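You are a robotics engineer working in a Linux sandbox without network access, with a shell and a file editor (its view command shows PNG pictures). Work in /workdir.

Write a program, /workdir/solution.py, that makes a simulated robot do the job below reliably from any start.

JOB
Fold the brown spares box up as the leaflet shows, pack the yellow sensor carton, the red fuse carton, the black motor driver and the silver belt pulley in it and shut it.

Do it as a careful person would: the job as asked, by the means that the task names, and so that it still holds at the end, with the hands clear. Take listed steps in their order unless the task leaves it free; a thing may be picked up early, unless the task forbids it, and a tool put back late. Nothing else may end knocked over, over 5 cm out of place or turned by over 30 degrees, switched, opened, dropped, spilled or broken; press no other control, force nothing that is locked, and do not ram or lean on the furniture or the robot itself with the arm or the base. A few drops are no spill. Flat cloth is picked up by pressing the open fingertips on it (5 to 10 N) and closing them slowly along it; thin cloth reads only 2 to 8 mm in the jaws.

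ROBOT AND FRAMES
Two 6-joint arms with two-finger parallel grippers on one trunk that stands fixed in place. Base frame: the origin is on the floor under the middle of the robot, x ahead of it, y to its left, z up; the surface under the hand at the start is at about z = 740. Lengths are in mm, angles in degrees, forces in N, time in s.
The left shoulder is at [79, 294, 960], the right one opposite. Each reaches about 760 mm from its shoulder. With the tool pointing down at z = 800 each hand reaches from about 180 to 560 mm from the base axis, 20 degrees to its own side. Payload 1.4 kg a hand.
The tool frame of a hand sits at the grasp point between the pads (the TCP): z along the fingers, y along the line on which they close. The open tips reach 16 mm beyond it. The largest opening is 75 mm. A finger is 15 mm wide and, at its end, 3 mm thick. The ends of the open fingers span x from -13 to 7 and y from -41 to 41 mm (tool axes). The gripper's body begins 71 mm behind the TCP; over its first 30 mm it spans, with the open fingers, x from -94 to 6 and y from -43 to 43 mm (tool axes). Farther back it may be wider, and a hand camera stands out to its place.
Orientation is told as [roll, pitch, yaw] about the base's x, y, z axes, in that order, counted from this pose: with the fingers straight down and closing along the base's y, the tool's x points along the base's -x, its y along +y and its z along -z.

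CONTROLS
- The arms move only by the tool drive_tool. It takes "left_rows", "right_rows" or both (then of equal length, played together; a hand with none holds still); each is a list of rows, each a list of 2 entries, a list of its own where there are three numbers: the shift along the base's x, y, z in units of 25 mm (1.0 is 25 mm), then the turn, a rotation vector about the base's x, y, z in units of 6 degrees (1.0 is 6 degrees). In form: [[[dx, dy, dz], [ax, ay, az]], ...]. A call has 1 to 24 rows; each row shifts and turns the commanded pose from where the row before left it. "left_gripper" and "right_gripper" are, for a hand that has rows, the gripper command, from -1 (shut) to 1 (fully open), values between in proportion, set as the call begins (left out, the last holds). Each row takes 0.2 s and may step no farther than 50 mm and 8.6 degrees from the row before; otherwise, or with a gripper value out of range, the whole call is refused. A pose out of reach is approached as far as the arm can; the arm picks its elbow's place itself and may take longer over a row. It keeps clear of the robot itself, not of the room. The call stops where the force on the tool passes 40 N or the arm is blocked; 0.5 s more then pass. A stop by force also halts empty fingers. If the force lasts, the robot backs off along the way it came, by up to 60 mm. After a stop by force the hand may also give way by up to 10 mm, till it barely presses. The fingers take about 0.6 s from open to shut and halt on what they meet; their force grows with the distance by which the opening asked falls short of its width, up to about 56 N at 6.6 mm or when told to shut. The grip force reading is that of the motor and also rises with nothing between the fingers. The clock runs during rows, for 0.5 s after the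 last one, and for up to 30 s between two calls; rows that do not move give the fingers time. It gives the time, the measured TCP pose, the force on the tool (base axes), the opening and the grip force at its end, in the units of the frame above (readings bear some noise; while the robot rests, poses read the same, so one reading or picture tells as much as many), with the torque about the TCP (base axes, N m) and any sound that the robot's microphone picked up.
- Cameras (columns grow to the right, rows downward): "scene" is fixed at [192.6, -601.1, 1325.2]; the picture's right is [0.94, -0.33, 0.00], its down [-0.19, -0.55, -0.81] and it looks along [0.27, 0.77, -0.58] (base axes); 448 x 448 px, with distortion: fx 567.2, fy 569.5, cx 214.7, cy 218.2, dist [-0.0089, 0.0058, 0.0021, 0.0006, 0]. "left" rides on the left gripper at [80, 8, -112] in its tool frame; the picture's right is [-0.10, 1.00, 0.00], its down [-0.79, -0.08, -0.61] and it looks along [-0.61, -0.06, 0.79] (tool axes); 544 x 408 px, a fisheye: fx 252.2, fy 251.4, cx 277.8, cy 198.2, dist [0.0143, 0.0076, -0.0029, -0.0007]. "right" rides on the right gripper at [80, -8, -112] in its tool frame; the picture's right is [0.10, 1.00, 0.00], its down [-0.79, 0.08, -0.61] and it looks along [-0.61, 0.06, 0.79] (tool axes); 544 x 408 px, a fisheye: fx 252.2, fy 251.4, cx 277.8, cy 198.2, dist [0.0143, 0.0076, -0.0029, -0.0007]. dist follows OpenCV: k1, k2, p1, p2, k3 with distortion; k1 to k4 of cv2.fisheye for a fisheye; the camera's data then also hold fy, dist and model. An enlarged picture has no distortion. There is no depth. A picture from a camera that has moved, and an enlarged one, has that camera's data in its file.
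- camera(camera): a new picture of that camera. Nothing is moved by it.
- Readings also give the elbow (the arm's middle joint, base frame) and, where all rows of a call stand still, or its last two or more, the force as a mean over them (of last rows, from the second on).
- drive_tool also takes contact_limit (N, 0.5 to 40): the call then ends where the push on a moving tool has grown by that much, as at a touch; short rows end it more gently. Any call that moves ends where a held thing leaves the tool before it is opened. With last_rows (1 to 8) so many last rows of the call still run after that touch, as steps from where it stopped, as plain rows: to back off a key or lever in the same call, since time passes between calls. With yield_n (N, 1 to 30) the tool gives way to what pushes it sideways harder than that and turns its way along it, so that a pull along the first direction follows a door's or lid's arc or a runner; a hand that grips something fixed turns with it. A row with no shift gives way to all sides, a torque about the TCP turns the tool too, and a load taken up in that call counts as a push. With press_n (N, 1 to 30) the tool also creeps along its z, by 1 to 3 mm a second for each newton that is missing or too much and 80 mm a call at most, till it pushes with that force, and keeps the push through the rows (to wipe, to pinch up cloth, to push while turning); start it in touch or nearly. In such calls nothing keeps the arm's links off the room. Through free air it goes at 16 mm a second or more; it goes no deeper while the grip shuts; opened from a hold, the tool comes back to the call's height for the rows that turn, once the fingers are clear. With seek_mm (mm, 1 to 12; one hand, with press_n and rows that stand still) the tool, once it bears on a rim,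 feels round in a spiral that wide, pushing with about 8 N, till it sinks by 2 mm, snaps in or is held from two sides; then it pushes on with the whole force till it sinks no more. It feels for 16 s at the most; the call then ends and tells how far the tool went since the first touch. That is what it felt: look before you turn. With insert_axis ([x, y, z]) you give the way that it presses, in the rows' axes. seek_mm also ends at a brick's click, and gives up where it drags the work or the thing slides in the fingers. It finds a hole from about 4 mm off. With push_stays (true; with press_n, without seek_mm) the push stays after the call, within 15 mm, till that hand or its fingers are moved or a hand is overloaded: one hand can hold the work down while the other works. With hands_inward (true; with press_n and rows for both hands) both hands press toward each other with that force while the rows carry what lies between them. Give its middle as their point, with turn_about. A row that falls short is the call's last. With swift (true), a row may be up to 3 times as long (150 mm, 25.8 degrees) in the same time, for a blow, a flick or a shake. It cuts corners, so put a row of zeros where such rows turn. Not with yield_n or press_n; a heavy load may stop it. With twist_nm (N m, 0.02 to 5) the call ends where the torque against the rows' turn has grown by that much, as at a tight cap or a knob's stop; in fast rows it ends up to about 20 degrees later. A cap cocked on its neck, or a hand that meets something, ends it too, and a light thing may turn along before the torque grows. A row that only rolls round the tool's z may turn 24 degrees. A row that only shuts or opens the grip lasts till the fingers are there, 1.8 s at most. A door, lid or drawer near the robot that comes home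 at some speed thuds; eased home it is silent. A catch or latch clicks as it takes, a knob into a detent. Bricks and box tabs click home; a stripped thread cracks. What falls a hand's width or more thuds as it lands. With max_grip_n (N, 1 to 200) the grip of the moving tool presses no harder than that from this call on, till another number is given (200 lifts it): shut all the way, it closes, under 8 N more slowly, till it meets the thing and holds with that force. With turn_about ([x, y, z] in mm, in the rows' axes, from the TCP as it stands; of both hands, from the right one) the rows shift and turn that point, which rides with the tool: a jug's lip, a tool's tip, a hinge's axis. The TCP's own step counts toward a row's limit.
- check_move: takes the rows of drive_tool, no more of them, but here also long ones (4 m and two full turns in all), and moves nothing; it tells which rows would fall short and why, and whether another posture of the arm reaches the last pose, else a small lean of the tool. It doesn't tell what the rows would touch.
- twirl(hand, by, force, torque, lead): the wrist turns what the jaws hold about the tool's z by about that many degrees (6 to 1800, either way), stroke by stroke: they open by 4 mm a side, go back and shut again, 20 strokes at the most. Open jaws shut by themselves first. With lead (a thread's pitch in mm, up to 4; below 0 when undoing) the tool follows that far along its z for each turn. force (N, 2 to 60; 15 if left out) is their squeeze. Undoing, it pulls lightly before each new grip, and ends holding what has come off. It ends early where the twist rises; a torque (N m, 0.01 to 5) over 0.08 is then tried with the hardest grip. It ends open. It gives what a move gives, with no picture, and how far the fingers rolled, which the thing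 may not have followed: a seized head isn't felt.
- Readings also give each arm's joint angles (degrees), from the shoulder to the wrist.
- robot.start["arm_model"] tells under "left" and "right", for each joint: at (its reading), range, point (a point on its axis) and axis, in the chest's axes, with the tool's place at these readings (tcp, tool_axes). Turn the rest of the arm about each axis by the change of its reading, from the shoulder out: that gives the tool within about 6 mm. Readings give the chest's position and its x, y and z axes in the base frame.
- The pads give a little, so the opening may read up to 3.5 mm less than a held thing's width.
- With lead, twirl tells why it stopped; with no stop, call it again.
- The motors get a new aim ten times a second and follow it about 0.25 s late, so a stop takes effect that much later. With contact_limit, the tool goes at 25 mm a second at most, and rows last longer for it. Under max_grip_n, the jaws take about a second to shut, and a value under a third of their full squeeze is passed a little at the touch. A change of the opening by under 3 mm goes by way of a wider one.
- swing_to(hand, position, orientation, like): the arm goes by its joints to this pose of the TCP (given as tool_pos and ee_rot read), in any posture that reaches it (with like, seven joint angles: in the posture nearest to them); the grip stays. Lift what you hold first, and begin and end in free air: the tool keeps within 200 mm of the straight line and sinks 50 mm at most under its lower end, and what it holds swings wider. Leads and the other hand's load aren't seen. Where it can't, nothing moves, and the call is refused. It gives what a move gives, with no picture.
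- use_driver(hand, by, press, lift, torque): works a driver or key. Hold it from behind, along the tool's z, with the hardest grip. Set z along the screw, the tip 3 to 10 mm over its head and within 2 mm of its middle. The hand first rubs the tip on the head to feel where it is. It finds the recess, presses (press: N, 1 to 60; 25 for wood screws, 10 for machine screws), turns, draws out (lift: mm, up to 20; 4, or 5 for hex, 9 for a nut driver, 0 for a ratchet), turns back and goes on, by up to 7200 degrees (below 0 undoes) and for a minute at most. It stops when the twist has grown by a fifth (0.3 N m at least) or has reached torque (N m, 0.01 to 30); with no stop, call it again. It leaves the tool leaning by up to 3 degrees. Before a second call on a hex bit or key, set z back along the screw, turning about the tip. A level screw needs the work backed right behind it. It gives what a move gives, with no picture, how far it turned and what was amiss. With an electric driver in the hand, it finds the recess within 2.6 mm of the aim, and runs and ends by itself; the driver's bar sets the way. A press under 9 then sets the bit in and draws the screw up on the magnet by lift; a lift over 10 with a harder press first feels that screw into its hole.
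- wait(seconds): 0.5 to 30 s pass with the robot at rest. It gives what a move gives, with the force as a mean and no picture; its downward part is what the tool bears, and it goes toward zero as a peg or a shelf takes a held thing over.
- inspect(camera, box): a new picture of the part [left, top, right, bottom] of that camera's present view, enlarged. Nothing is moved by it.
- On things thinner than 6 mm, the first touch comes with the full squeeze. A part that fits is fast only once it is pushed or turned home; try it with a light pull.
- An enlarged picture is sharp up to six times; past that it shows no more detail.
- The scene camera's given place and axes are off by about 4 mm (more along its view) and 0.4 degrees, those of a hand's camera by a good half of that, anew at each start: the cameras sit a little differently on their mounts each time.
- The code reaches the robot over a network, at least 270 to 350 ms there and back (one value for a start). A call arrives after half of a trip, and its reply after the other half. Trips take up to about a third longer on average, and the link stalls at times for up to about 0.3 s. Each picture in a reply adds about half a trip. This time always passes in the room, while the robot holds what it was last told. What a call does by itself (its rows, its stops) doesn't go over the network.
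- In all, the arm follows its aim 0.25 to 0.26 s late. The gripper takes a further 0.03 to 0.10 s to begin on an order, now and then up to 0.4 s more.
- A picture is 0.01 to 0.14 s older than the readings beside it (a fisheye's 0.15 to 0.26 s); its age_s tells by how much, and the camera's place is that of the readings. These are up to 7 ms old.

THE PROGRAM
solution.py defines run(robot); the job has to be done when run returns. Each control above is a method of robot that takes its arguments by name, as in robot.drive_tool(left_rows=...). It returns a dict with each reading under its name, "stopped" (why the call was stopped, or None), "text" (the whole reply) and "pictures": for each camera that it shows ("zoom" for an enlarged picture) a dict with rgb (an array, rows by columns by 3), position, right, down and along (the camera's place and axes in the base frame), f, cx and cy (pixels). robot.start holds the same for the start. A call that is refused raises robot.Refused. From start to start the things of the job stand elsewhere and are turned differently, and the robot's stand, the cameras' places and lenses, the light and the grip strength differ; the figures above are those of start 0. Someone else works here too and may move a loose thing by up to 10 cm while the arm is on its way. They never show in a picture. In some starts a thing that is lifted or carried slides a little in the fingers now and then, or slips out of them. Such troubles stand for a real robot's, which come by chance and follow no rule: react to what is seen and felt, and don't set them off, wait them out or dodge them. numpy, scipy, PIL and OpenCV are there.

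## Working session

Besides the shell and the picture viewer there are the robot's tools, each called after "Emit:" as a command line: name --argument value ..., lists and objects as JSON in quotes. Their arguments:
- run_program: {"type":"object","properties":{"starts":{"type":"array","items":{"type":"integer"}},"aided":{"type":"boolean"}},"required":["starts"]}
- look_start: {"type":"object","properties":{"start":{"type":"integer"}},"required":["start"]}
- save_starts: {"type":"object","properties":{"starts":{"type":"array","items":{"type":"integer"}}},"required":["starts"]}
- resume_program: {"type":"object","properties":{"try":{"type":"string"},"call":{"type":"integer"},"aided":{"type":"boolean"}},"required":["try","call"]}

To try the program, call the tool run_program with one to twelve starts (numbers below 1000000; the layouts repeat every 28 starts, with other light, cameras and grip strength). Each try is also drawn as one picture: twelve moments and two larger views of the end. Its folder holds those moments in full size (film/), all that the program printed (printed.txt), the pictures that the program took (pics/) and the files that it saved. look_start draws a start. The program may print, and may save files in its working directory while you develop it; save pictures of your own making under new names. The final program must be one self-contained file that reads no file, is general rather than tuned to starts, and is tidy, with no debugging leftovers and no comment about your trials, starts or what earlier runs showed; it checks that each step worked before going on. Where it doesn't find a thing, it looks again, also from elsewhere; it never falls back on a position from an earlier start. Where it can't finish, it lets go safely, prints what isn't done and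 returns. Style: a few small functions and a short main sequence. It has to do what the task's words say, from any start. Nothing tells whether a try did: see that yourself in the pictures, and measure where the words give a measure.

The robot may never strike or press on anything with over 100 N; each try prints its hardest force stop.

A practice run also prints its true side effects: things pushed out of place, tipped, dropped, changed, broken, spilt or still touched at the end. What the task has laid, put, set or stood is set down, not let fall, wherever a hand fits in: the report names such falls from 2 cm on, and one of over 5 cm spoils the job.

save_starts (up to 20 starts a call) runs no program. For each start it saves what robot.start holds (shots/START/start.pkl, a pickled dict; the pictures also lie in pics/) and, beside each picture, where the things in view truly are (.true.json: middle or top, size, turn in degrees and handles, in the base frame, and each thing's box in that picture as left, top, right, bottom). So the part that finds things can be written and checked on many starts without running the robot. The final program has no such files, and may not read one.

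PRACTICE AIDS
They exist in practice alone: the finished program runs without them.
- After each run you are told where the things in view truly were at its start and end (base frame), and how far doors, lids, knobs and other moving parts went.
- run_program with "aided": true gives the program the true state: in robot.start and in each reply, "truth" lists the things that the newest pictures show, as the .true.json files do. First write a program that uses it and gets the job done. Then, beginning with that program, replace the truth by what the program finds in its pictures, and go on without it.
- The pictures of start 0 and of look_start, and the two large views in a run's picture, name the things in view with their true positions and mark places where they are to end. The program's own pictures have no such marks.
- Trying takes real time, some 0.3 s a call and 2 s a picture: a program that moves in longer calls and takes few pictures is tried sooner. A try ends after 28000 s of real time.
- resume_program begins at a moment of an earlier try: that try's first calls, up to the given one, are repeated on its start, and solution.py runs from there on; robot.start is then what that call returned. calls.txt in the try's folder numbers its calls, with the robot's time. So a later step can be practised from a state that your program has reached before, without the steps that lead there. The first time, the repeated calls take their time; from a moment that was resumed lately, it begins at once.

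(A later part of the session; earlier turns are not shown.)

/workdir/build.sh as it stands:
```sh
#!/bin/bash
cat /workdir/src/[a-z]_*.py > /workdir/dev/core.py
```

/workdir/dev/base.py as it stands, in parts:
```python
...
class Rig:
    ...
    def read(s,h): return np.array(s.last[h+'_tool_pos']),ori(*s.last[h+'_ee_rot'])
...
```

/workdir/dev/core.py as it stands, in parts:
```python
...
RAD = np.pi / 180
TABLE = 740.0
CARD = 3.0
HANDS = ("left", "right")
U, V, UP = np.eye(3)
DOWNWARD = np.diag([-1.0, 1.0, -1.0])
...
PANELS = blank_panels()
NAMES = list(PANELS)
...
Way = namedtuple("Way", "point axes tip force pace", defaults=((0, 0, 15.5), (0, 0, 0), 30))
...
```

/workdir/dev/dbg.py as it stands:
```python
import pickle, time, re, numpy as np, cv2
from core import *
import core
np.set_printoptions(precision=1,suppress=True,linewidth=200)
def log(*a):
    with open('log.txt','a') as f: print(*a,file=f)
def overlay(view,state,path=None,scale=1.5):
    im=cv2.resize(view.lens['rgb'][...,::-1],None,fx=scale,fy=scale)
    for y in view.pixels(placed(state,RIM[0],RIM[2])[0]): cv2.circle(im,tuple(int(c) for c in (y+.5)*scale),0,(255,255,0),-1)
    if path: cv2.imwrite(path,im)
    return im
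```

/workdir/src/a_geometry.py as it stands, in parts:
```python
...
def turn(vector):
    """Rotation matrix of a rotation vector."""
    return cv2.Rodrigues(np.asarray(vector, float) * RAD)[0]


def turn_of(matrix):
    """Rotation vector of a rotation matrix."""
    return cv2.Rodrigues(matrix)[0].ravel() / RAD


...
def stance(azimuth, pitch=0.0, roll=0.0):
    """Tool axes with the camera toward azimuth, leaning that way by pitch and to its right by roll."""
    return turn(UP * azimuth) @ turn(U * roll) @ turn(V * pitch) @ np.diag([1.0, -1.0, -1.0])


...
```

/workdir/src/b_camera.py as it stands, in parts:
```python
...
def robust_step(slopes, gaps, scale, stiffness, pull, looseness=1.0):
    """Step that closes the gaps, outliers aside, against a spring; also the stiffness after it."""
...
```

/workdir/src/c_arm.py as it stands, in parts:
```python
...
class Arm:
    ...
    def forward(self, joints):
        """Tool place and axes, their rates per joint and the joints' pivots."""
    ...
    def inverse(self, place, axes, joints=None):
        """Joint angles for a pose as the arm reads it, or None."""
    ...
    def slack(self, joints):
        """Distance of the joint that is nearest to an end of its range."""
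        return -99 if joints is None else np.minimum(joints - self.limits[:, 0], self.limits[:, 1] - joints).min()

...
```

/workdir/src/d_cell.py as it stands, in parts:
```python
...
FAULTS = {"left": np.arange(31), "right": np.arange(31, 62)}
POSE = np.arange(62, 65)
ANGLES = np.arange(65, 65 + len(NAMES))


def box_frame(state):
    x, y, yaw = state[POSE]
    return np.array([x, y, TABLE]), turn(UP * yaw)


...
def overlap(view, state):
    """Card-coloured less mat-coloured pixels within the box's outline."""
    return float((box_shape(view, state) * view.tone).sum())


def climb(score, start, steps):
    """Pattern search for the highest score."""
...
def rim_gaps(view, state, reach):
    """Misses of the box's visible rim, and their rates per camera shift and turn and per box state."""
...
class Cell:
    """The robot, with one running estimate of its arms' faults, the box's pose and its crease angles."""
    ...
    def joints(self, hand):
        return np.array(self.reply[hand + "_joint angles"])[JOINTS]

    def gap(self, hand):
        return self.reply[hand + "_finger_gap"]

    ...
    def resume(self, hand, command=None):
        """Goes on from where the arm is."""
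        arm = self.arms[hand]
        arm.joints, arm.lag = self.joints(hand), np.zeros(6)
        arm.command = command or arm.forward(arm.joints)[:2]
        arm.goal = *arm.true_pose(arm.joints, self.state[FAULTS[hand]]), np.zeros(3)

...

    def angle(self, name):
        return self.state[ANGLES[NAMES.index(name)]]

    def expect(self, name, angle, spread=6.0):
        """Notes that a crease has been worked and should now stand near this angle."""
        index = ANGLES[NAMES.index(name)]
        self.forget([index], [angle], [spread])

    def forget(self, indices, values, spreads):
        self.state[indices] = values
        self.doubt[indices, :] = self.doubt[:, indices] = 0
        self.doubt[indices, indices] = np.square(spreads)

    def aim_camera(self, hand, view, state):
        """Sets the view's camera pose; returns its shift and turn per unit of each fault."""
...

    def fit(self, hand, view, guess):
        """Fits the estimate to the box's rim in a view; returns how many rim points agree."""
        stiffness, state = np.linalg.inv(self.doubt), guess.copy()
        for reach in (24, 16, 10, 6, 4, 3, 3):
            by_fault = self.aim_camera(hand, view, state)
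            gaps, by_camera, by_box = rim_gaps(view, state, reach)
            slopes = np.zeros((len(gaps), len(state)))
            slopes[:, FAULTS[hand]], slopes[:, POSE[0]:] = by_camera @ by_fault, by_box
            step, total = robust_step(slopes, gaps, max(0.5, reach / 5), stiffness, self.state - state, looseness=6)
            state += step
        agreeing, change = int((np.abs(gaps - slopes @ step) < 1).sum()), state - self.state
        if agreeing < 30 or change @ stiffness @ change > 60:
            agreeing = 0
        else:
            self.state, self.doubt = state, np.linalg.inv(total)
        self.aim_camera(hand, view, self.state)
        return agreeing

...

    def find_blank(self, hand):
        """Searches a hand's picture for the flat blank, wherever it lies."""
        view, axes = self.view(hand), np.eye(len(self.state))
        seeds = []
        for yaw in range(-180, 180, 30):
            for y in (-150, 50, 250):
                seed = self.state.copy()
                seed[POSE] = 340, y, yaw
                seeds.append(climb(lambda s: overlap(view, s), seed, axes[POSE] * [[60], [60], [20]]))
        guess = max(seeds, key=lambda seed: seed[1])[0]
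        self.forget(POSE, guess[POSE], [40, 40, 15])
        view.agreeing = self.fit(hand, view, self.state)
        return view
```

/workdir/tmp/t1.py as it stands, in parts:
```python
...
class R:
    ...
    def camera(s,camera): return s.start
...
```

View /workdir/tmp/a.png

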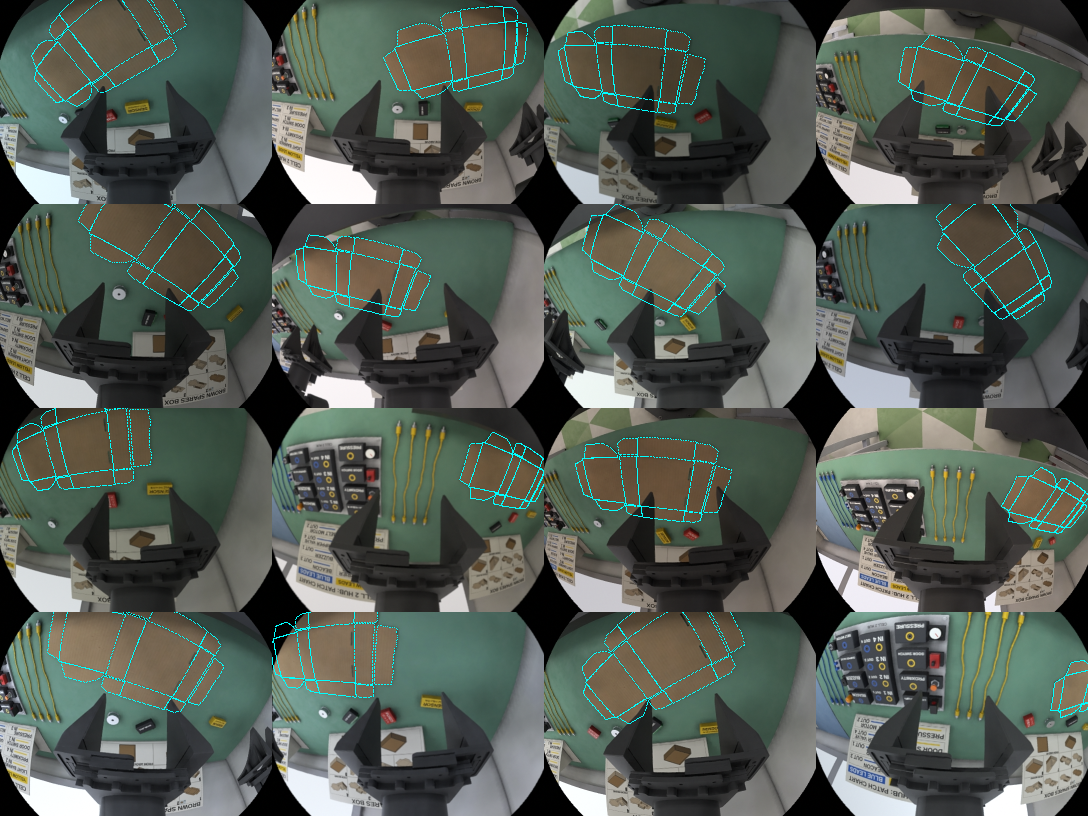

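```bash
cd /workdir; python3 - <<'E'
s=open('src/d_cell.py').read()
a=s.index('    def fit(self'); b=s.index('    def find_blank')
s=s[:a]+'''    def fit(self, hand, view, guess, leeway):
        """The estimate that fits the box's rim in a view, if the box may have moved by leeway."""
        doubt, state = self.doubt.copy(), guess.copy()
        doubt[POSE, POSE] += np.square([leeway, leeway, leeway / 3])
        stiffness = np.linalg.inv(doubt)
        for reach in (24, 16, 10, 6, 4, 3, 3):
            by_fault = self.aim_camera(hand, view, state)
            gaps, by_camera, by_box = rim_gaps(view, state, reach)
            slopes = np.zeros((len(gaps), len(state)))
            slopes[:, FAULTS[hand]], slopes[:, POSE[0]:] = by_camera @ by_fault, by_box
            step, total = robust_step(slopes, gaps, max(0.5, reach / 5), stiffness, self.state - state, looseness=6)
            state += step
        change = state - self.state
        return Fit(state, np.linalg.inv(total), int((np.abs(gaps - slopes @ step) < 1).sum()), change @ stiffness @ change)

    def update(self, hand, view, guess, leeway):
        """Takes a view into the estimate and notes in it how many rim points agree."""
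        fit = self.fit(hand, view, self.state, leeway)
        if fit.strain > 15 or np.abs(guess - fit.state)[POSE].max() > 8:
            others = self.fit(hand, view, guess, leeway), self.fit(hand, view, guess, 80)
            fit = max(zip((fit, *others), (0, 0, 12)), key=lambda f: f[0].agreeing / 3 - f[0].strain - f[1])[0]
        view.agreeing = fit.agreeing if fit.agreeing >= 30 and fit.strain < 60 else 0
        if view.agreeing:
            self.state, self.doubt = fit.state, fit.doubt
        self.aim_camera(hand, view, self.state)
        return view

    def look(self, hand, creases=(), leeway=1.0):
        """Finds the box anew in a hand's picture, with no trust in the named creases' angles."""
        view, axes = self.view(hand), np.eye(len(self.state))
        for name in creases:
            change = axes[ANGLES[NAMES.index(name)]]
            angles = np.arange(0, 151, 5) - self.angle(name)
            best = max(angles, key=lambda a: overlap(view, self.state + change * a) - 0.5 * abs(a))
            self.expect(name, self.angle(name) + best, 8)
        guess, _ = climb(lambda s: overlap(view, s) - 4 * np.linalg.norm((s - self.state)[POSE] * [1, 1, 3]),
                         self.state, axes[POSE] * [[24], [24], [8]])
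        return self.update(hand, view, guess, leeway)

'''+s[b:]
s=s.replace('''        self.forget(POSE, guess[POSE], [40, 40, 15])
        view.agreeing = self.fit(hand, view, self.state)
        return view
''','''        self.forget(POSE, guess[POSE], [40, 40, 15])
        return self.update(hand, view, guess, 0)
''')
s=s.replace('''ANGLES = np.arange(65, 65 + len(NAMES))
''','''ANGLES = np.arange(65, 65 + len(NAMES))
BASE_FRAME = np.array([0, 0, TABLE]), np.eye(3)

Fit = namedtuple("Fit", "state doubt agreeing strain")
''')
s=s.replace('''    def angle(self, name):''','''    def swing(self, hand, point, axes):
        """Takes a hand by its joints to a point over the table; its command is then known for sure."""
        place, tilt = BASE_FRAME[0] + point, axes @ DOWNWARD
        euler = np.array([np.arctan2(tilt[2, 1], tilt[2, 2]), -np.arcsin(tilt[2, 0]), np.arctan2(tilt[1, 0], tilt[0, 0])])
        self.reply = self.robot.swing_to(hand=hand, position=place.tolist(), orientation=(euler / RAD).tolist())
        self.resume(hand, (place, axes))

    def angle(self, name):''')
open('src/d_cell.py','w').write(s)
E
cat > src/e_fold.py <<'E'


# ---------------------------------------------------------------------------- folding

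OWN_SIDE = {"left": 1, "right": -1}
OTHER = {"left": "right", "right": "left"}
CORNER = np.array([6.6, 0, 15.5])   # of the fingertips, on the camera's side
HOLD = 18


def abreast(hand, pitch, lean=0.0):
    """Jaws along u and the camera on the hand's own side, leaning to that side by pitch and toward u by lean."""
    return stance(90 * OWN_SIDE[hand], pitch, lean * OWN_SIDE[hand])


def stand_by(cell, hands=HANDS, gap=75):
    cell.move({hand: [Way((0, 20 + 130 * OWN_SIDE[hand] - 50 * (hand == "right"), 120), abreast(hand, 10))] for hand in hands},
              {hand: gap for hand in hands})


def hold_down(hand, u, v, pitch=25, height=70):
    """Ways that bring shut fingers down on the card and press it on the mat."""
    axes = abreast(hand, pitch)
    return [Way((u, v, height), axes, CORNER), Way((u, v, 12), axes, CORNER),
            Way((u, v, CARD), axes, CORNER, pace=5), Way((u, v, CARD), axes, CORNER, -HOLD * UP)]


def let_go(hand, u, v, pitch=25, height=70):
    return [way._replace(pace=30) for way in hold_down(hand, u, v, pitch, height)[-2::-1]]


def slide_blank(cell, target):
    """Drags the flat blank under both hands' fingertips to a pose (x, y, yaw)."""
    start = cell.state[POSE].copy()
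    spots = {"left": np.array([0, 60, CARD]), "right": np.array([0, -220, CARD])}
    down, along, up = {}, {}, {}
    for hand, spot in spots.items():
        axes = abreast(hand, 10)
        path = [turn(UP * yaw) @ spot + [x, y, 0] for x, y, yaw in np.linspace(start, target, 7)]
        down[hand] = [Way(path[0] + 12 * UP, axes, CORNER), Way(path[0], axes, CORNER, -4 * UP, 5)]
        along[hand] = [Way(b, axes, CORNER, 2.2 * (b - a) / (np.linalg.norm(b - a) + 1) - 4 * UP, 20) for a, b in zip(path, path[1:])]
        up[hand] = [Way(path[-1], axes, CORNER), Way(path[-1] + 40 * UP, axes, CORNER)]
    for ways in down, along, up:
        cell.move(ways, dict.fromkeys(HANDS, 0), frame=BASE_FRAME)
    cell.forget(POSE, target, [15, 15, 5])


def arc(name, along, angle):
    """Hinge point, direction and normal of a panel whose parent lies flat; along is the place on the hinge."""
    outward = PANELS[name].outward
    spin = turn(np.cross(outward, UP) * angle)
    return outward * PANELS[name].hinge + np.abs(np.cross(outward, UP)) * along + UP * CARD / 2, spin @ outward, spin @ UP


def pry_up(name, along, length, axes, tip, top=36, push=3.5):
    """Ways that push a flat panel's rim toward its hinge and carry it up by friction, to leave it raised a little."""
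    hinge, outward, _ = arc(name, along, 0)
    rim = hinge + outward * length - UP * CARD / 2
    ways = [Way(rim + 8 * outward + 12 * UP, axes(0), tip), Way(rim + 7 * outward, axes(0), tip, -2.5 * UP, 5),
            Way(rim + 3 * outward, axes(0), tip, -3 * outward - 2.5 * UP), Way(rim, axes(0), tip, -(push + 2) * outward - 2.5 * UP)]
    for angle in np.arange(3, top + 1, 3):
        _, radial, normal = arc(name, along, angle)
        point = hinge + radial * length - normal * CARD / 2 + 4 * UP
        ways.append(Way(point, axes(angle), tip, (0.4 + angle / 45) * normal - push * radial))
    return ways + [Way(point + 14 * outward, axes(top), tip, pace=8)]


def sweep_over(name, along, length, axes, tip, angles, depth):
    """Ways that catch a raised rim depth up the finger's face and fold the panel through the angles."""
    hinge, outward, _ = arc(name, along, 0)
    ways = [Way(hinge + outward * (length + 12), axes(angles[0]), tip, pace=12)]
    for angle in angles:
        _, radial, normal = arc(name, along, angle)
        downward = -arc(name, along, max(angle, 105))[1]
        force = (0.5 + angle / 50) * normal - 3 * np.clip((80 - angle) / 40, 0, 1) * radial
        ways.append(Way(hinge + radial * length - normal * CARD / 2 + depth * downward, axes(angle), tip, force))
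    return ways
E
./build.sh
cat >> dev/dbg.py <<'E'
def short(n): return ''.join(w[0] for w in n.split()).upper().replace('L','F',1) if n.startswith('left') else ''.join(w[0] for w in n.replace('right','near').split()).upper()
class Dev(Cell):
    trace=False; n=0
    def truth(s,r):
        t=r.get('truth') or []
        a=' '.join(sorted('%s=%.0f'%(short(x['name'][17:]),x['now']) for x in t if 'now' in x and 'spares' in x['name'] and abs(x['now'])>.6))
        b=[(*x['centre'],round((x['yaw']%360)-180),x['tilt']) for x in t if x['name']=='brown spares box']
        return a+' '+str(b[0] if b else '').replace('.0','')
    def move(s,ways,gaps=None,hold=1,frame=None):
        if s.trace and len(ways)==1:
            (h,ws),=ways.items()
            if len(ws)>s.trace:
                for i in range(0,len(ws),s.trace): s.move({h:ws[i:i+s.trace]},gaps,0,frame)
                return
        try: Cell.move(s,ways,gaps,hold,frame)
        except Trouble as e:
            log('TROUBLE',e,[l[:200] for l in s.reply['text'].split('\n') if 'short' in l]); raise
        o,F=frame or box_frame(s.state); o2,F2=box_frame(s.state)
        snd=[l for l in s.reply['text'].split('\n') if re.search('sound|heard|click|thud',l)]
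        log('t%.0f'%s.reply['t'],*['%s %s e%s g%.1f'%(h[0],np.round(w[-1].point).astype(int),(o2+F2@s.tip(h,w[-1].tip)-o)@F-w[-1].point,s.gap(h)) for h,w in ways.items() if len(w)],s.truth(s.reply),*snd)
    def update(s,hand,view,guess,leeway):
        b=s.state.copy(); Cell.update(s,hand,view,guess,leeway); s.n+=1
        overlay(view,s.state,'pics/fit%03d.jpg'%s.n)
        log('  look',s.n,hand[0],view.agreeing,s.state[POSE],' '.join('%s=%.0f'%(''.join(w[0] for w in n.split()).upper(),a) for n,a in zip(NAMES,s.state[ANGLES]) if abs(a)>.6))
        return view
    def zoom(s,pt=(0,0,20),half=170):
        o,F=box_frame(s.state); pic=s.scene; d=o+F@pt-pic['position']; z=d@pic['along']
        x=d@pic['right']/z*pic['f']+pic['cx']; y=d@pic['down']/z*pic['f']+pic['cy']; k=half/z*pic['f']
        r=s.robot.inspect(camera='scene',box=[int(max(0,x-k)),int(max(0,y-k)),int(min(448,x+k)),int(min(448,y+k))]); log('  zoom',s.truth(r))
    def snap(s,h): log('  snap',s.truth(s.robot.camera(camera=h)))
    def keep(s,name):
        pickle.dump({k:v for k,v in s.__dict__.items() if k not in('robot','reply')},open(name+'.pkl','wb')); log('KEEP',name,'t=%.1f'%s.reply['t'])
def cell_for(robot,path=None):
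    import os; os.makedirs('pics',exist_ok=True)
    if path is None:
        c=Dev(robot); c.scene={k:v for k,v in robot.start['pictures']['scene'].items() if k!='rgb'}; return c
    import glob; r,n=path.split('/')
    c=Dev.__new__(Dev); c.__dict__.update(pickle.load(open(glob.glob(f'/workdir/runs/{r}_*/{n}.pkl')[0],'rb'))); c.robot=robot; c.reply=robot.start; c.n=0; c.trace=False
    return c
E
cat > solution.py <<'E'
import sys; sys.path.insert(0,'/workdir/dev')
from dbg import *
def run(robot):
    c=cell_for(robot)
    c.swing('left',(320,190,170),stance(170)); c.swing('right',(320,-130,170),stance(190))
    c.find_blank('left'); c.look('right')
    stand_by(c); c.look('left'); c.look('right')
    slide_blank(c,np.array([350,70,0.]))
    stand_by(c); c.look('left'); c.look('right')
    c.keep('flat')
    s=1; name='far side'
    tip=CORNER+[0,-s*2.3,0]; ax=lambda a: abreast('left',15,-s*max(10,a-8))
    w=pry_up(name,40,50.5,ax,tip)
    h=hold_down('right',-s*40,-50)
    c.move({'left':[w[0]._replace(point=w[0].point+50*UP)],'right':h[:1]},dict.fromkeys(HANDS,0)); c.look('left'); c.look('right')
    c.move({'right':h[1:]}); c.keep('held')
    c.trace=2
    c.move({'left':w})
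    c.move({'left':sweep_over(name,40,50.5,lambda a:abreast('left',15,-s*10),tip,np.arange(15,136,10),12)})
    c.zoom()
E
```

```text
(no output)
```

Emit:
run_program --starts '[9]' --aided true

```text
start 9: the program crashed; ended at 49 s after 32 calls; force stops 0; side effects: spares box is still touched; picture: runs/026_start9/film.png
truly, at the start (base frame, mm): brown spares box middle [354.0, 124.0, 741.0], turned 170.0 degrees; yellow sensor carton middle [570.0, 225.0, 750.0], turned 67.0 degrees; brown spares box inside top [354.0, 123.0, 743.0], turned 170.0 degrees; red fuse carton middle [559.0, 81.0, 750.0], turned -37.0 degrees; black motor driver middle [539.0, -68.0, 749.0], turned -92.0 degrees; silver belt pulley middle [473.0, -204.0, 750.0], turned 125.0 degrees; yellow lead middle [410.0, -462.0, 743.0]; yellow plug middle [253.0, -461.0, 746.0], turned -90.0 degrees; yellow lead middle [410.0, -422.0, 743.0]; yellow plug middle [253.0, -421.0, 746.0], turned -90.0 degrees; yellow lead middle [410.0, -382.0, 743.0]; brown spares box right side middle [246.0, 143.0, 741.0], turned to -0.0 degrees (shut 90.0, open 0.0); yellow plug middle [253.0, -381.0, 746.0], turned -90.0 degrees; brown spares box right front ear middle [263.0, 244.0, 741.0], turned to -0.0 degrees (shut 90.0, open 0.0); brown spares box front wall middle [371.0, 225.0, 741.0], turned to -0.0 degrees (shut 90.0, open 0.0); yellow lead middle [410.0, -342.0, 743.0]
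truly, at the end (base frame, mm): brown spares box middle [350.0, 89.0, 741.0], turned 177.0 degrees; yellow sensor carton middle [570.0, 225.0, 750.0], turned 67.0 degrees; brown spares box inside top [350.0, 87.0, 743.0], turned 177.0 degrees; red fuse carton middle [559.0, 81.0, 750.0], turned -37.0 degrees; black motor driver middle [539.0, -68.0, 749.0], turned -92.0 degrees; silver belt pulley middle [473.0, -204.0, 750.0], turned 125.0 degrees; brown spares box back wall middle [345.0, -13.0, 742.0], turned to 0.3 degrees (shut 90.0, open 0.0); brown spares box right back ear middle [236.0, -8.0, 742.0], turned to 0.2 degrees (shut 90.0, open 0.0); brown spares box front wall middle [355.0, 191.0, 742.0], turned to 0.0 degrees (shut 90.0, open 0.0); brown spares box left side middle [460.0, 83.0, 742.0], turned to 0.1 degrees (shut 90.0, open 0.0); brown spares box right side middle [241.0, 94.0, 742.0], turned to 0.2 degrees (shut 90.0, open 0.0); brown spares box left front ear middle [465.0, 186.0, 742.0], turned to 0.0 degrees (shut 90.0, open 0.0); brown spares box wall top middle [357.0, 220.0, 742.0], turned to 0.0 degrees (shut 90.0, open 0.0); brown spares box inner wall middle [358.0, 248.0, 742.0], turned to 0.0 degrees (shut 90.0, open 0.0); brown spares box lid middle [340.0, -110.0, 742.0], turned to -0.3 degrees (shut 90.0, open 0.0); brown spares box right lid wing middle [241.0, -109.0, 742.0], turned to 0.2 degrees (shut 90.0, open 0.0)
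truly, parts that move: brown spares box right side turns from 90 (shut) to 0 (open) degrees: -0 at the start, -0 to 0.2 on the way, 0.2 at the end; brown spares box right front ear turns from 90 (shut) to 0 (open) degrees: -0 at the start, -0 to -0 on the way, 0 at the end; brown spares box front wall turns from 90 (shut) to 0 (open) degrees: -0 at the start, -0 to -0 on the way, 0 at the end; brown spares box wall top turns from 90 (shut) to 0 (open) degrees: -0 at the start, -0 to -0 on the way, 0 at the end; brown spares box inner wall turns from 90 (shut) to 0 (open) degrees: -0 at the start, -0 to -0 on the way, 0 at the end; brown spares box right back ear turns from 90 (shut) to 0 (open) degrees: 0 at the start, 0 to 0.2 on the way, 0.2 at the end; brown spares box lid flap turns from 90 (shut) to 0 (open) degrees: 0 at the start, 0 to 0.1 on the way, 0.1 at the end; brown spares box lid turns from 90 (shut) to 0 (open) degrees: 0 at the start, -0.3 to 0 on the way, -0.3 at the end
Traceback (most recent call last):
  File "solution.py", line 19, in run
    c.move({'left':sweep_over(name,40,50.5,lambda a:abreast('left',15,-s*10),tip,np.arange(15,136,10),12)})
    ~~~~~~^^^^^^^^^^^^^^^^^^^^^^^^^^^^^^^^^^^^^^^^^^^^^^^^^^^^^^^^^^^^^^^^^^^^^^^^^^^^^^^^^^^^^^^^^^^^^^^^^
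  File "/workdir/dev/dbg.py", line 24, in move
    for i in range(0,len(ws),s.trace): s.move({h:ws[i:i+s.trace]},gaps,0,frame)
                                       ~~~~~~^^^^^^^^^^^^^^^^^^^^^^^^^^^^^^^^^^
  File "/workdir/dev/dbg.py", line 26, in move
    try: Cell.move(s,ways,gaps,hold,frame)
         ~~~~~~~~~^^^^^^^^^^^^^^^^^^^^^^^^
  File "/workdir/dev/core.py", line 453, in move
    raise Trouble(self.reply["stopped"] or "a move fell short")
core.Trouble: a move fell short
```

```bash
cd /workdir; ./lg
```

```text
/workdir/runs/026_start9
 look 1 l 310 [359.7 124.1 -10.8] 
 look 2 r 294 [364.4 122.7 -10.3] 
t10 l [0 150 120] e[-3.3 0. -3.6] g75.1 r [0 -160 120] e[-1.1 -0.9 -1.9] g75.0 (354, 124, 741, -10, 0)
 look 3 l 199 [361.8 124.9 -10.1] 
 look 4 r 213 [360.1 124.1 -10.4] 
t14 l [371 183 3] e[-6.2 0.7 -1.5] g0.0 r [320 -92 3] e[-6.8 -4.5 -2.7] g0.0 (354, 124, 741, -10, 0)
t16 l [350 130 3] e[0.9 -2.3 -0.9] g0.0 r [350 -150 3] e[-1.8 -5.3 -2.6] g0.0 (352, 86, 741, -4, 0)
t18 l [350 130 43] e[3.3 -2.3 2.4] g0.0 r [350 -150 43] e[3.2 -0.3 3.5] g0.0 (352, 86, 741, -4, 0)
t20 l [0 150 120] e[1.4 0.5 1.4] g75.2 r [0 -160 120] e[-0.5 -2.3 -1.] g74.8 (352, 86, 741, -4, 0)
 look 5 l 231 [357.2 83.4 -4.7] 
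 look 6 r 217 [358. 83.8 -5.3] 
KEEP flat t=19.9
t24 l [142 40 62] e[2. -0.9 -0.3] g0.0 r [-40 -50 70] e[-4.1 0.5 -1.1] g0.0 (352, 86, 741, -4, 0)
 look 7 l 164 [357.5 83.9 -5.4] 
 look 8 r 187 [356.4 82.8 -5.] 
t28 r [-40 -50 3] e[-3.5 -7.3 -2.4] g0.0 (352, 86, 741, -4, 0)
KEEP held t=27.5
t29 l [142 40 0] e[-11.4 4.8 1.4] g0.0 (352, 86, 741, -4, 0)
t31 l [134 40 0] e[-10.3 4.4 1.7] g0.0 (352, 86, 741, -4, 0)
t33 l [134 40 9] e[-18.8 3.4 -6.3] g0.0 (352, 86, 741, -4, 0)
t34 l [134 40 15] e[-26.3 3.6 -11.6] g0.0 (352, 86, 741, -4, 0)
t35 l [132 40 20] e[-36.6 5.9 -16.2] g0.0 (352, 86, 741, -4, 0)
t36 l [131 40 25] e[-44.6 7.3 -21.5] g0.0 (352, 86, 741, -4, 0)
t38 l [128 40 29] e[-40.6 8. -23.9] g0.0 (352, 86, 741, -4, 0)
t39 l [126 40 34] e[-42.9 8.9 -29.1] g0.0 (352, 86, 741, -4, 0)
t40 l [140 40 34] e[-2.7 -1.9 -0.6] g0.0 (352, 86, 741, -4, 0)
t42 l [136 40 2] e[-2.9 -1.8 -1.8] g0.0 (352, 86, 741, -4, 0)
t44 l [129 40 18] e[-0.3 1.6 -9.3] g0.0 FS=9 (351, 88, 741, -4, 0)
t45 l [117 40 30] e[-27.1 5.6 -14.6] g0.0 (350, 89, 741, -3, 0)
t46 l [102 40 38] e[-21.6 5.5 -9.4] g0.0 (350, 89, 741, -3, 0)
t47 l [84 40 40] e[-27.9 8.4 -13.6] g0.0 (350, 89, 741, -3, 0)
TROUBLE a move fell short ['left hand out of reach, approached as far as the arm can: row 2 (row 2: the arm would meet the other arm; short by 5.0 mm and 0.0 degrees)']
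000_left 000_right 000_scene 003_left 004_right 007_left 008_right 015_left 016_right 018_left 019_right 
```

```bash
cd /workdir; cat > solution.py <<'E'
import sys; sys.path.insert(0,'/workdir/dev')
from dbg import *
def run(robot):
    c=cell_for(robot); rec=[]; rng=np.random.default_rng(0)
    c.swing('left',(320,190,170),stance(170)); c.swing('right',(320,-130,170),stance(190))
    def go(P,A,dz,pace,tag,hold=1,d=np.zeros(3)):
        Cell.move(c,{h:[Way(P[h]+dz*UP+d,A[h],pace=pace)] for h in HANDS},dict.fromkeys(HANDS,0),hold,BASE_FRAME)
        for h in HANDS: a=c.arms[h]; rec.append((h,tag,a.joints.copy(),a.lag.copy(),c.joints(h),a.forward(a.joints)[2]))
    for i in range(8):
        P={'left':np.array([rng.uniform(240,490),rng.uniform(130,250),0]),'right':np.array([rng.uniform(240,470),rng.uniform(-220,-100),0])}
        A={h:abreast(h,rng.uniform(0,25),rng.uniform(-15,5)) for h in HANDS}
        go(P,A,110,30,'travel'); go(P,A,60,30,'down'); go(P,A,48,5,'slow'); go(P,A,48,5,'wait',3)
        go(P,A,48,3,'in',d=-10*U); go(P,A,70,3,'slowup',d=-10*U); go(P,A,110,30,'up')
    pickle.dump(rec,open('rec.pkl','wb'))
E
```

```text
(no output)
```

Emit:
run_program --starts '[9,4]' --aided true

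```text
start 9: the program ran to its end; ended at 108 s after 58 calls; force stops 0; side effects: none; picture: runs/027_start9/film.png
truly, at the start (base frame, mm): brown spares box middle [354.0, 124.0, 741.0], turned 170.0 degrees; yellow sensor carton middle [570.0, 225.0, 750.0], turned 67.0 degrees; brown spares box inside top [354.0, 123.0, 743.0], turned 170.0 degrees; red fuse carton middle [559.0, 81.0, 750.0], turned -37.0 degrees; black motor driver middle [539.0, -68.0, 749.0], turned -92.0 degrees; silver belt pulley middle [473.0, -204.0, 750.0], turned 125.0 degrees; yellow lead middle [410.0, -462.0, 743.0]; yellow plug middle [253.0, -461.0, 746.0], turned -90.0 degrees; yellow lead middle [410.0, -422.0, 743.0]; yellow plug middle [253.0, -421.0, 746.0], turned -90.0 degrees; yellow lead middle [410.0, -382.0, 743.0]; brown spares box right side middle [246.0, 143.0, 741.0], turned to -0.0 degrees (shut 90.0, open 0.0); yellow plug middle [253.0, -381.0, 746.0], turned -90.0 degrees; brown spares box right front ear middle [263.0, 244.0, 741.0], turned to -0.0 degrees (shut 90.0, open 0.0); brown spares box front wall middle [371.0, 225.0, 741.0], turned to -0.0 degrees (shut 90.0, open 0.0); yellow lead middle [410.0, -342.0, 743.0]
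truly, at the end (base frame, mm): brown spares box middle [354.0, 124.0, 741.0], turned 170.0 degrees; yellow sensor carton middle [570.0, 225.0, 750.0], turned 67.0 degrees; brown spares box inside top [354.0, 123.0, 743.0], turned 170.0 degrees; red fuse carton middle [559.0, 81.0, 750.0], turned -37.0 degrees; black motor driver middle [539.0, -68.0, 749.0], turned -92.0 degrees; silver belt pulley middle [473.0, -204.0, 750.0], turned 125.0 degrees; brown spares box front wall middle [371.0, 225.0, 741.0], turned to -0.0 degrees (shut 90.0, open 0.0); brown spares box lid flap middle [306.0, -163.0, 741.0], turned to 0.0 degrees (shut 90.0, open 0.0); brown spares box wall top middle [376.0, 254.0, 741.0], turned to -0.0 degrees (shut 90.0, open 0.0); brown spares box inner wall middle [381.0, 282.0, 741.0], turned to -0.0 degrees (shut 90.0, open 0.0); brown spares box right front ear middle [263.0, 244.0, 741.0], turned to -0.0 degrees (shut 90.0, open 0.0); brown spares box left front ear middle [479.0, 207.0, 741.0], turned to -0.0 degrees (shut 90.0, open 0.0); brown spares box lid middle [321.0, -72.0, 741.0], turned to 0.0 degrees (shut 90.0, open 0.0); brown spares box right side middle [246.0, 143.0, 741.0], turned to -0.0 degrees (shut 90.0, open 0.0); yellow plug middle [253.0, -341.0, 746.0], turned -90.0 degrees; brown spares box right lid wing middle [223.0, -59.0, 741.0], turned to 0.0 degrees (shut 90.0, open 0.0)
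truly, parts that move: brown spares box right side turns from 90 (shut) to 0 (open) degrees: -0 at the start, -0 to -0 on the way, -0 at the end; brown spares box right front ear turns from 90 (shut) to 0 (open) degrees: -0 at the start, -0 to -0 on the way, -0 at the end; brown spares box front wall turns from 90 (shut) to 0 (open) degrees: -0 at the start, -0 to -0 on the way, -0 at the end; brown spares box wall top turns from 90 (shut) to 0 (open) degrees: -0 at the start, -0 to -0 on the way, -0 at the end; brown spares box inner wall turns from 90 (shut) to 0 (open) degrees: -0 at the start, -0 to -0 on the way, -0 at the end; brown spares box right back ear turns from 90 (shut) to 0 (open) degrees: 0 at the start, 0 to 0 on the way, 0 at the end; brown spares box lid flap turns from 90 (shut) to 0 (open) degrees: 0 at the start, 0 to 0 on the way, 0 at the end; brown spares box lid turns from 90 (shut) to 0 (open) degrees: 0 at the start, 0 to 0 on the way, 0 at the end

start 4: the program ran to its end; ended at 106 s after 58 calls; force stops 0; side effects: none; picture: runs/027_start4/film.png
truly, at the start (base frame, mm): brown spares box middle [284.0, 63.0, 741.0], turned 178.0 degrees; yellow sensor carton middle [443.0, 269.0, 750.0], turned -93.0 degrees; brown spares box inside top [284.0, 61.0, 743.0], turned 178.0 degrees; red fuse carton middle [472.0, 111.0, 750.0], turned 179.0 degrees; black motor driver middle [540.0, 26.0, 749.0], turned 141.0 degrees; silver belt pulley middle [563.0, -193.0, 750.0], turned 159.0 degrees; brown spares box inner wall middle [289.0, 222.0, 741.0], turned to -0.0 degrees (shut 90.0, open 0.0); brown spares box wall top middle [288.0, 194.0, 741.0], turned to -0.0 degrees (shut 90.0, open 0.0); brown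 spares box front wall middle [287.0, 165.0, 741.0], turned to -0.0 degrees (shut 90.0, open 0.0); brown spares box left front ear middle [397.0, 162.0, 741.0], turned to -0.0 degrees (shut 90.0, open 0.0); yellow plug middle [203.0, -421.0, 746.0], turned -90.0 degrees; yellow plug middle [203.0, -461.0, 746.0], turned -90.0 degrees; yellow lead middle [360.0, -422.0, 743.0]; yellow plug middle [203.0, -381.0, 746.0], turned -90.0 degrees; yellow lead middle [360.0, -462.0, 743.0]; yellow lead middle [360.0, -382.0, 743.0]
truly, at the end (base frame, mm): brown spares box middle [284.0, 63.0, 741.0], turned 178.0 degrees; yellow sensor carton middle [443.0, 269.0, 750.0], turned -93.0 degrees; brown spares box inside top [284.0, 61.0, 743.0], turned 178.0 degrees; red fuse carton middle [472.0, 111.0, 750.0], turned 179.0 degrees; black motor driver middle [540.0, 26.0, 749.0], turned 141.0 degrees; silver belt pulley middle [563.0, -193.0, 750.0], turned 159.0 degrees; brown spares box lid flap middle [275.0, -229.0, 741.0], turned to 0.0 degrees (shut 90.0, open 0.0); brown spares box inner wall middle [289.0, 222.0, 741.0], turned to -0.0 degrees (shut 90.0, open 0.0); brown spares box wall top middle [288.0, 194.0, 741.0], turned to -0.0 degrees (shut 90.0, open 0.0); brown spares box left front ear middle [397.0, 162.0, 741.0], turned to -0.0 degrees (shut 90.0, open 0.0); brown spares box lid middle [278.0, -136.0, 741.0], turned to 0.0 degrees (shut 90.0, open 0.0); brown spares box front wall middle [287.0, 165.0, 741.0], turned to -0.0 degrees (shut 90.0, open 0.0); brown spares box left lid wing middle [377.0, -143.0, 741.0], turned to 0.0 degrees (shut 90.0, open 0.0); yellow lead middle [360.0, -342.0, 743.0]; brown spares box right lid wing middle [179.0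, -137.0, 741.0], turned to 0.0 degrees (shut 90.0, open 0.0); yellow plug middle [203.0, -341.0, 746.0], turned -90.0 degrees
truly, parts that move: brown spares box inner wall turns from 90 (shut) to 0 (open) degrees: -0 at the start, -0 to -0 on the way, -0 at the end; brown spares box wall top turns from 90 (shut) to 0 (open) degrees: -0 at the start, -0 to -0 on the way, -0 at the end; brown spares box front wall turns from 90 (shut) to 0 (open) degrees: -0 at the start, -0 to -0 on the way, -0 at the end; brown spares box left front ear turns from 90 (shut) to 0 (open) degrees: -0 at the start, -0 to -0 on the way, -0 at the end; brown spares box right front ear turns from 90 (shut) to 0 (open) degrees: -0 at the start, -0 to -0 on the way, -0 at the end; brown spares box left side turns from 90 (shut) to 0 (open) degrees: -0 at the start, -0 to -0 on the way, -0 at the end; brown spares box right side turns from 90 (shut) to 0 (open) degrees: -0 at the start, -0 to -0 on the way, -0 at the end; brown spares box lid turns from 90 (shut) to 0 (open) degrees: 0 at the start, 0 to 0 on the way, 0 at the end
```

```bash
cd /workdir; cat > tmp/t2.py <<'E'
import pickle,numpy as np,glob
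np.set_printoptions(precision=2,suppress=True,linewidth=200)
for d in sorted(glob.glob('runs/*/rec.pkl'))[-2:]:
  rec=pickle.load(open(d,'rb')); print(d)
  for h in ('left','right'):
    for tag in ('travel','down','slow','wait','in','slowup','up'):
        R=[r for r in rec if r[0]==h and r[1]==tag]; e=np.array([r[4]-r[2] for r in R]); x=np.array([r[5][:3]@(r[4]-r[2]) for r in R])
        print(h[0],'%7s'%tag,e.mean(0),e.std(0),x.mean(0).round(1),x.std(0).round(1))
E
python3 tmp/t2.py; ls -l --time-style=full-iso runs/02[78]*/rec.pkl runs/02[78]*/solution.py
```

```text
runs/027_start4/rec.pkl
l  travel [ 0.16 -0.14 -0.12  0.41  0.14  0.27] [0.34 0.58 0.4  0.45 0.25 0.35] [-1.1 -0.   0.4] [2.6 1.3 1.2]
l    down [ 0.12  0.49  0.55 -0.    0.07  0.16] [0.32 0.36 0.18 0.29 0.16 0.38] [-4.9  1.2 -4.6] [1.3 1.3 1.1]
l    slow [ 0.13  0.12  0.28 -0.14  0.07  0.17] [0.34 0.22 0.1  0.17 0.15 0.39] [-1.9  0.2 -1.6] [1.5 1.  0.9]
l    wait [ 0.13  0.19  0.31 -0.19  0.07  0.17] [0.34 0.23 0.12 0.12 0.15 0.39] [-2.   0.2 -2. ] [1.3 1.  0.8]
l      in [ 0.13  0.    0.19 -0.01  0.08  0.22] [0.25 0.39 0.19 0.26 0.2  0.39] [-1.5  0.2 -1.2] [0.9 0.9 1.6]
l  slowup [ 0.25 -0.07 -0.25  0.46  0.12  0.38] [0.4  0.4  0.21 0.19 0.23 0.46] [-0.6 -0.6  0.8] [0.9 1.4 2. ]
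l      up [ 0.19 -0.46 -0.36  0.08  0.13  0.19] [0.39 0.45 0.37 0.25 0.27 0.35] [ 2.2 -1.2  3.7] [1.5 1.4 1. ]
r  travel [ 0.13 -0.09  0.17 -0.02  0.06  0.08] [0.17 0.3  0.22 0.27 0.27 0.22] [-1.   0.2 -0.3] [1.5 1.2 1.3]
r    down [0.28 0.3  0.5  0.25 0.13 0.21] [0.25 0.24 0.3  0.34 0.1  0.44] [-5.4 -0.8 -3.8] [1.2 1.4 1.3]
r    slow [0.25 0.07 0.26 0.07 0.12 0.2 ] [0.17 0.18 0.13 0.29 0.08 0.44] [-2.6  0.2 -1.3] [0.6 1.  0.8]
r    wait [0.27 0.09 0.3  0.03 0.13 0.2 ] [0.18 0.18 0.12 0.29 0.09 0.44] [-2.8  0.1 -1.5] [0.5 1.1 0.8]
r      in [0.02 0.11 0.21 0.02 0.08 0.15] [0.18 0.24 0.13 0.16 0.11 0.2 ] [-1.7 -0.8 -1.6] [1.  0.8 1.8]
r  slowup [ 0.16  0.04 -0.07  0.08  0.07  0.27] [0.08 0.22 0.23 0.23 0.09 0.15] [-0.3  0.6 -0.2] [0.9 0.6 1.6]
r      up [ 0.17 -0.46 -0.06 -0.26  0.16  0.01] [0.11 0.34 0.43 0.24 0.08 0.23] [2.  1.2 2.8] [1.5 0.8 1.6]
runs/027_start9/rec.pkl
l  travel [ 0.14 -0.12  0.    0.07  0.12  0.27] [0.25 0.46 0.33 0.37 0.26 0.16] [-0.4 -0.2  0.1] [1.6 1.2 1.7]
l    down [0.14 0.42 0.41 0.47 0.04 0.18] [0.14 0.19 0.24 0.41 0.13 0.25] [-5.8  1.1 -4.2] [0.8 0.7 1.4]
l    slow [0.15 0.04 0.29 0.28 0.03 0.16] [0.14 0.11 0.13 0.22 0.11 0.27] [-3.5  0.2 -1.5] [1.2 0.8 0.9]
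l    wait [0.14 0.07 0.32 0.23 0.03 0.16] [0.14 0.09 0.11 0.21 0.11 0.27] [-3.6  0.3 -1.8] [0.9 0.8 0.7]
l      in [ 0.19 -0.01  0.15  0.2   0.06  0.31] [0.2  0.45 0.16 0.2  0.17 0.28] [-2.2 -0.  -1. ] [0.7 1.  1.5]
l  slowup [ 0.22 -0.13 -0.13  0.13  0.08  0.38] [0.24 0.4  0.11 0.21 0.14 0.33] [ 0.2 -0.9  0.8] [0.8 1.  1.9]
l      up [ 0.26 -0.38 -0.34 -0.14  0.15  0.24] [0.25 0.42 0.19 0.16 0.15 0.28] [ 2.6 -1.8  3.2] [0.4 1.  1.4]
r  travel [ 0.29 -0.25  0.12  0.    0.13  0.2 ] [0.17 0.33 0.24 0.25 0.13 0.26] [-0.9  1.   0.5] [1.4 1.3 0.4]
r    down [0.25 0.38 0.55 0.36 0.16 0.14] [0.2  0.18 0.24 0.23 0.17 0.32] [-6.1 -1.6 -4.3] [1.1 1.2 1.3]
r    slow [0.25 0.18 0.3  0.14 0.16 0.17] [0.21 0.22 0.23 0.22 0.17 0.34] [-3.3 -0.4 -1.8] [0.9 1.  0.8]
r    wait [0.25 0.19 0.32 0.1  0.16 0.17] [0.21 0.23 0.22 0.22 0.17 0.34] [-3.4 -0.4 -2. ] [0.9 1.  0.9]
r      in [0.   0.02 0.03 0.29 0.05 0.05] [0.23 0.37 0.22 0.22 0.25 0.33] [-1.4 -0.5 -0.8] [0.7 1.1 1.7]
r  slowup [ 0.2  -0.03 -0.25  0.14  0.08  0.28] [0.13 0.33 0.22 0.23 0.27 0.15] [0.6 1.2 0.8] [0.5 0.8 1.3]
r      up [ 0.33 -0.29 -0.49 -0.19  0.17  0.18] [0.18 0.27 0.36 0.26 0.25 0.2 ] [3.4 2.6 3.7] [1.3 1.2 0.9]
-rw-r--r-- 1 agent agent 63426 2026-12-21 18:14:51.324489944 +0000 runs/027_start4/rec.pkl
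-rw-r--r-- 1 agent agent   983 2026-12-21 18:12:55.101512645 +0000 runs/027_start4/solution.py
-rw-r--r-- 1 agent agent 63426 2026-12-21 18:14:50.047185674 +0000 runs/027_start9/rec.pkl
-rw-r--r-- 1 agent agent   983 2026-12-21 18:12:56.757959205 +0000 runs/027_start9/solution.py
```

```bash
cd /workdir; cat > solution.py <<'E'
import sys; sys.path.insert(0,'/workdir/dev')
from dbg import *
def run(robot):
    c=cell_for(robot); rng=np.random.default_rng(int(robot.start['left_tool_pos'][0]*10)); out=[]
    c.swing('left',(330,230,140),stance(150)); c.swing('right',(330,-200,140),stance(210))
    c.move({},dict.fromkeys(HANDS,0),4)
    def ok(h,p,R): return c.arms[h].slack(c.arms[h].inverse(p,R))>4
    def pose(h):
        s=OWN_SIDE[h]
        if rng.random()<.65: return stance(s*rng.uniform(65,115),rng.uniform(-5,45),rng.uniform(-30,30))
        return stance(s*rng.uniform(40,200),rng.uniform(-25,35),rng.uniform(-35,35))
    def rows(h,keys):
        p,Q=c.arms[h].command; r=[]
        for q,S in keys: r.append([((q-p)/25).tolist(),(turn_of(S@Q.T)/6).tolist()]); p,Q=q,S
        return r
    t0=time.time()
    while time.time()-t0<540:
        m=HANDS[rng.integers(2)]; o=OTHER[m]; s=OWN_SIDE[m]; Rm,Ro=pose(m),pose(o)
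        if rng.random()<.15:
            p0=np.array([310,rng.uniform(-100,250)*s,rng.uniform(750,800)]); p1=p0-168*U
            if not(ok(m,p0,Rm) and ok(m,p0-100*U,Rm)): continue
            call={m+'_rows':rows(m,[(p0+40*UP,Rm),(p0+20*UP,Rm),(p0,Rm)]+[(p,Rm) for p in np.linspace(p0,p1,22)[1:]])}; po=None
        else:
            po=np.array([rng.uniform(260,450),rng.uniform(-130,150),rng.uniform(745,790)]); a=rng.uniform(10,170)*RAD; d=np.array([np.cos(a),s*np.sin(a),0]); z=rng.uniform(0,50)*UP
            k=rng.uniform(170,230); p0=po+z+d*k; p1=po+z+d*(k-168)
            if p0[0]<225 or not(ok(m,p0,Rm) and ok(m,p1,Rm) and ok(o,po,Ro)): continue
            call={m+'_rows':rows(m,[(p0+s*V*90+20*UP,Rm),(p0+s*V*45,Rm),(p0,Rm)]+[(p,Rm) for p in np.linspace(p0,p1,22)[1:]]),
                  o+'_rows':rows(o,[(po-s*V*90+20*UP,Ro),(po-s*V*45,Ro)]+[(po,Ro)]*22)}
        try: out.append((m,p0,p1,Rm,po,Ro,robot.check_move(**call)['text']))
        except robot.Refused as e: log(e)
    pickle.dump(out,open('coll.pkl','wb')); log(len(out))
E
```

```text
(no output)
```

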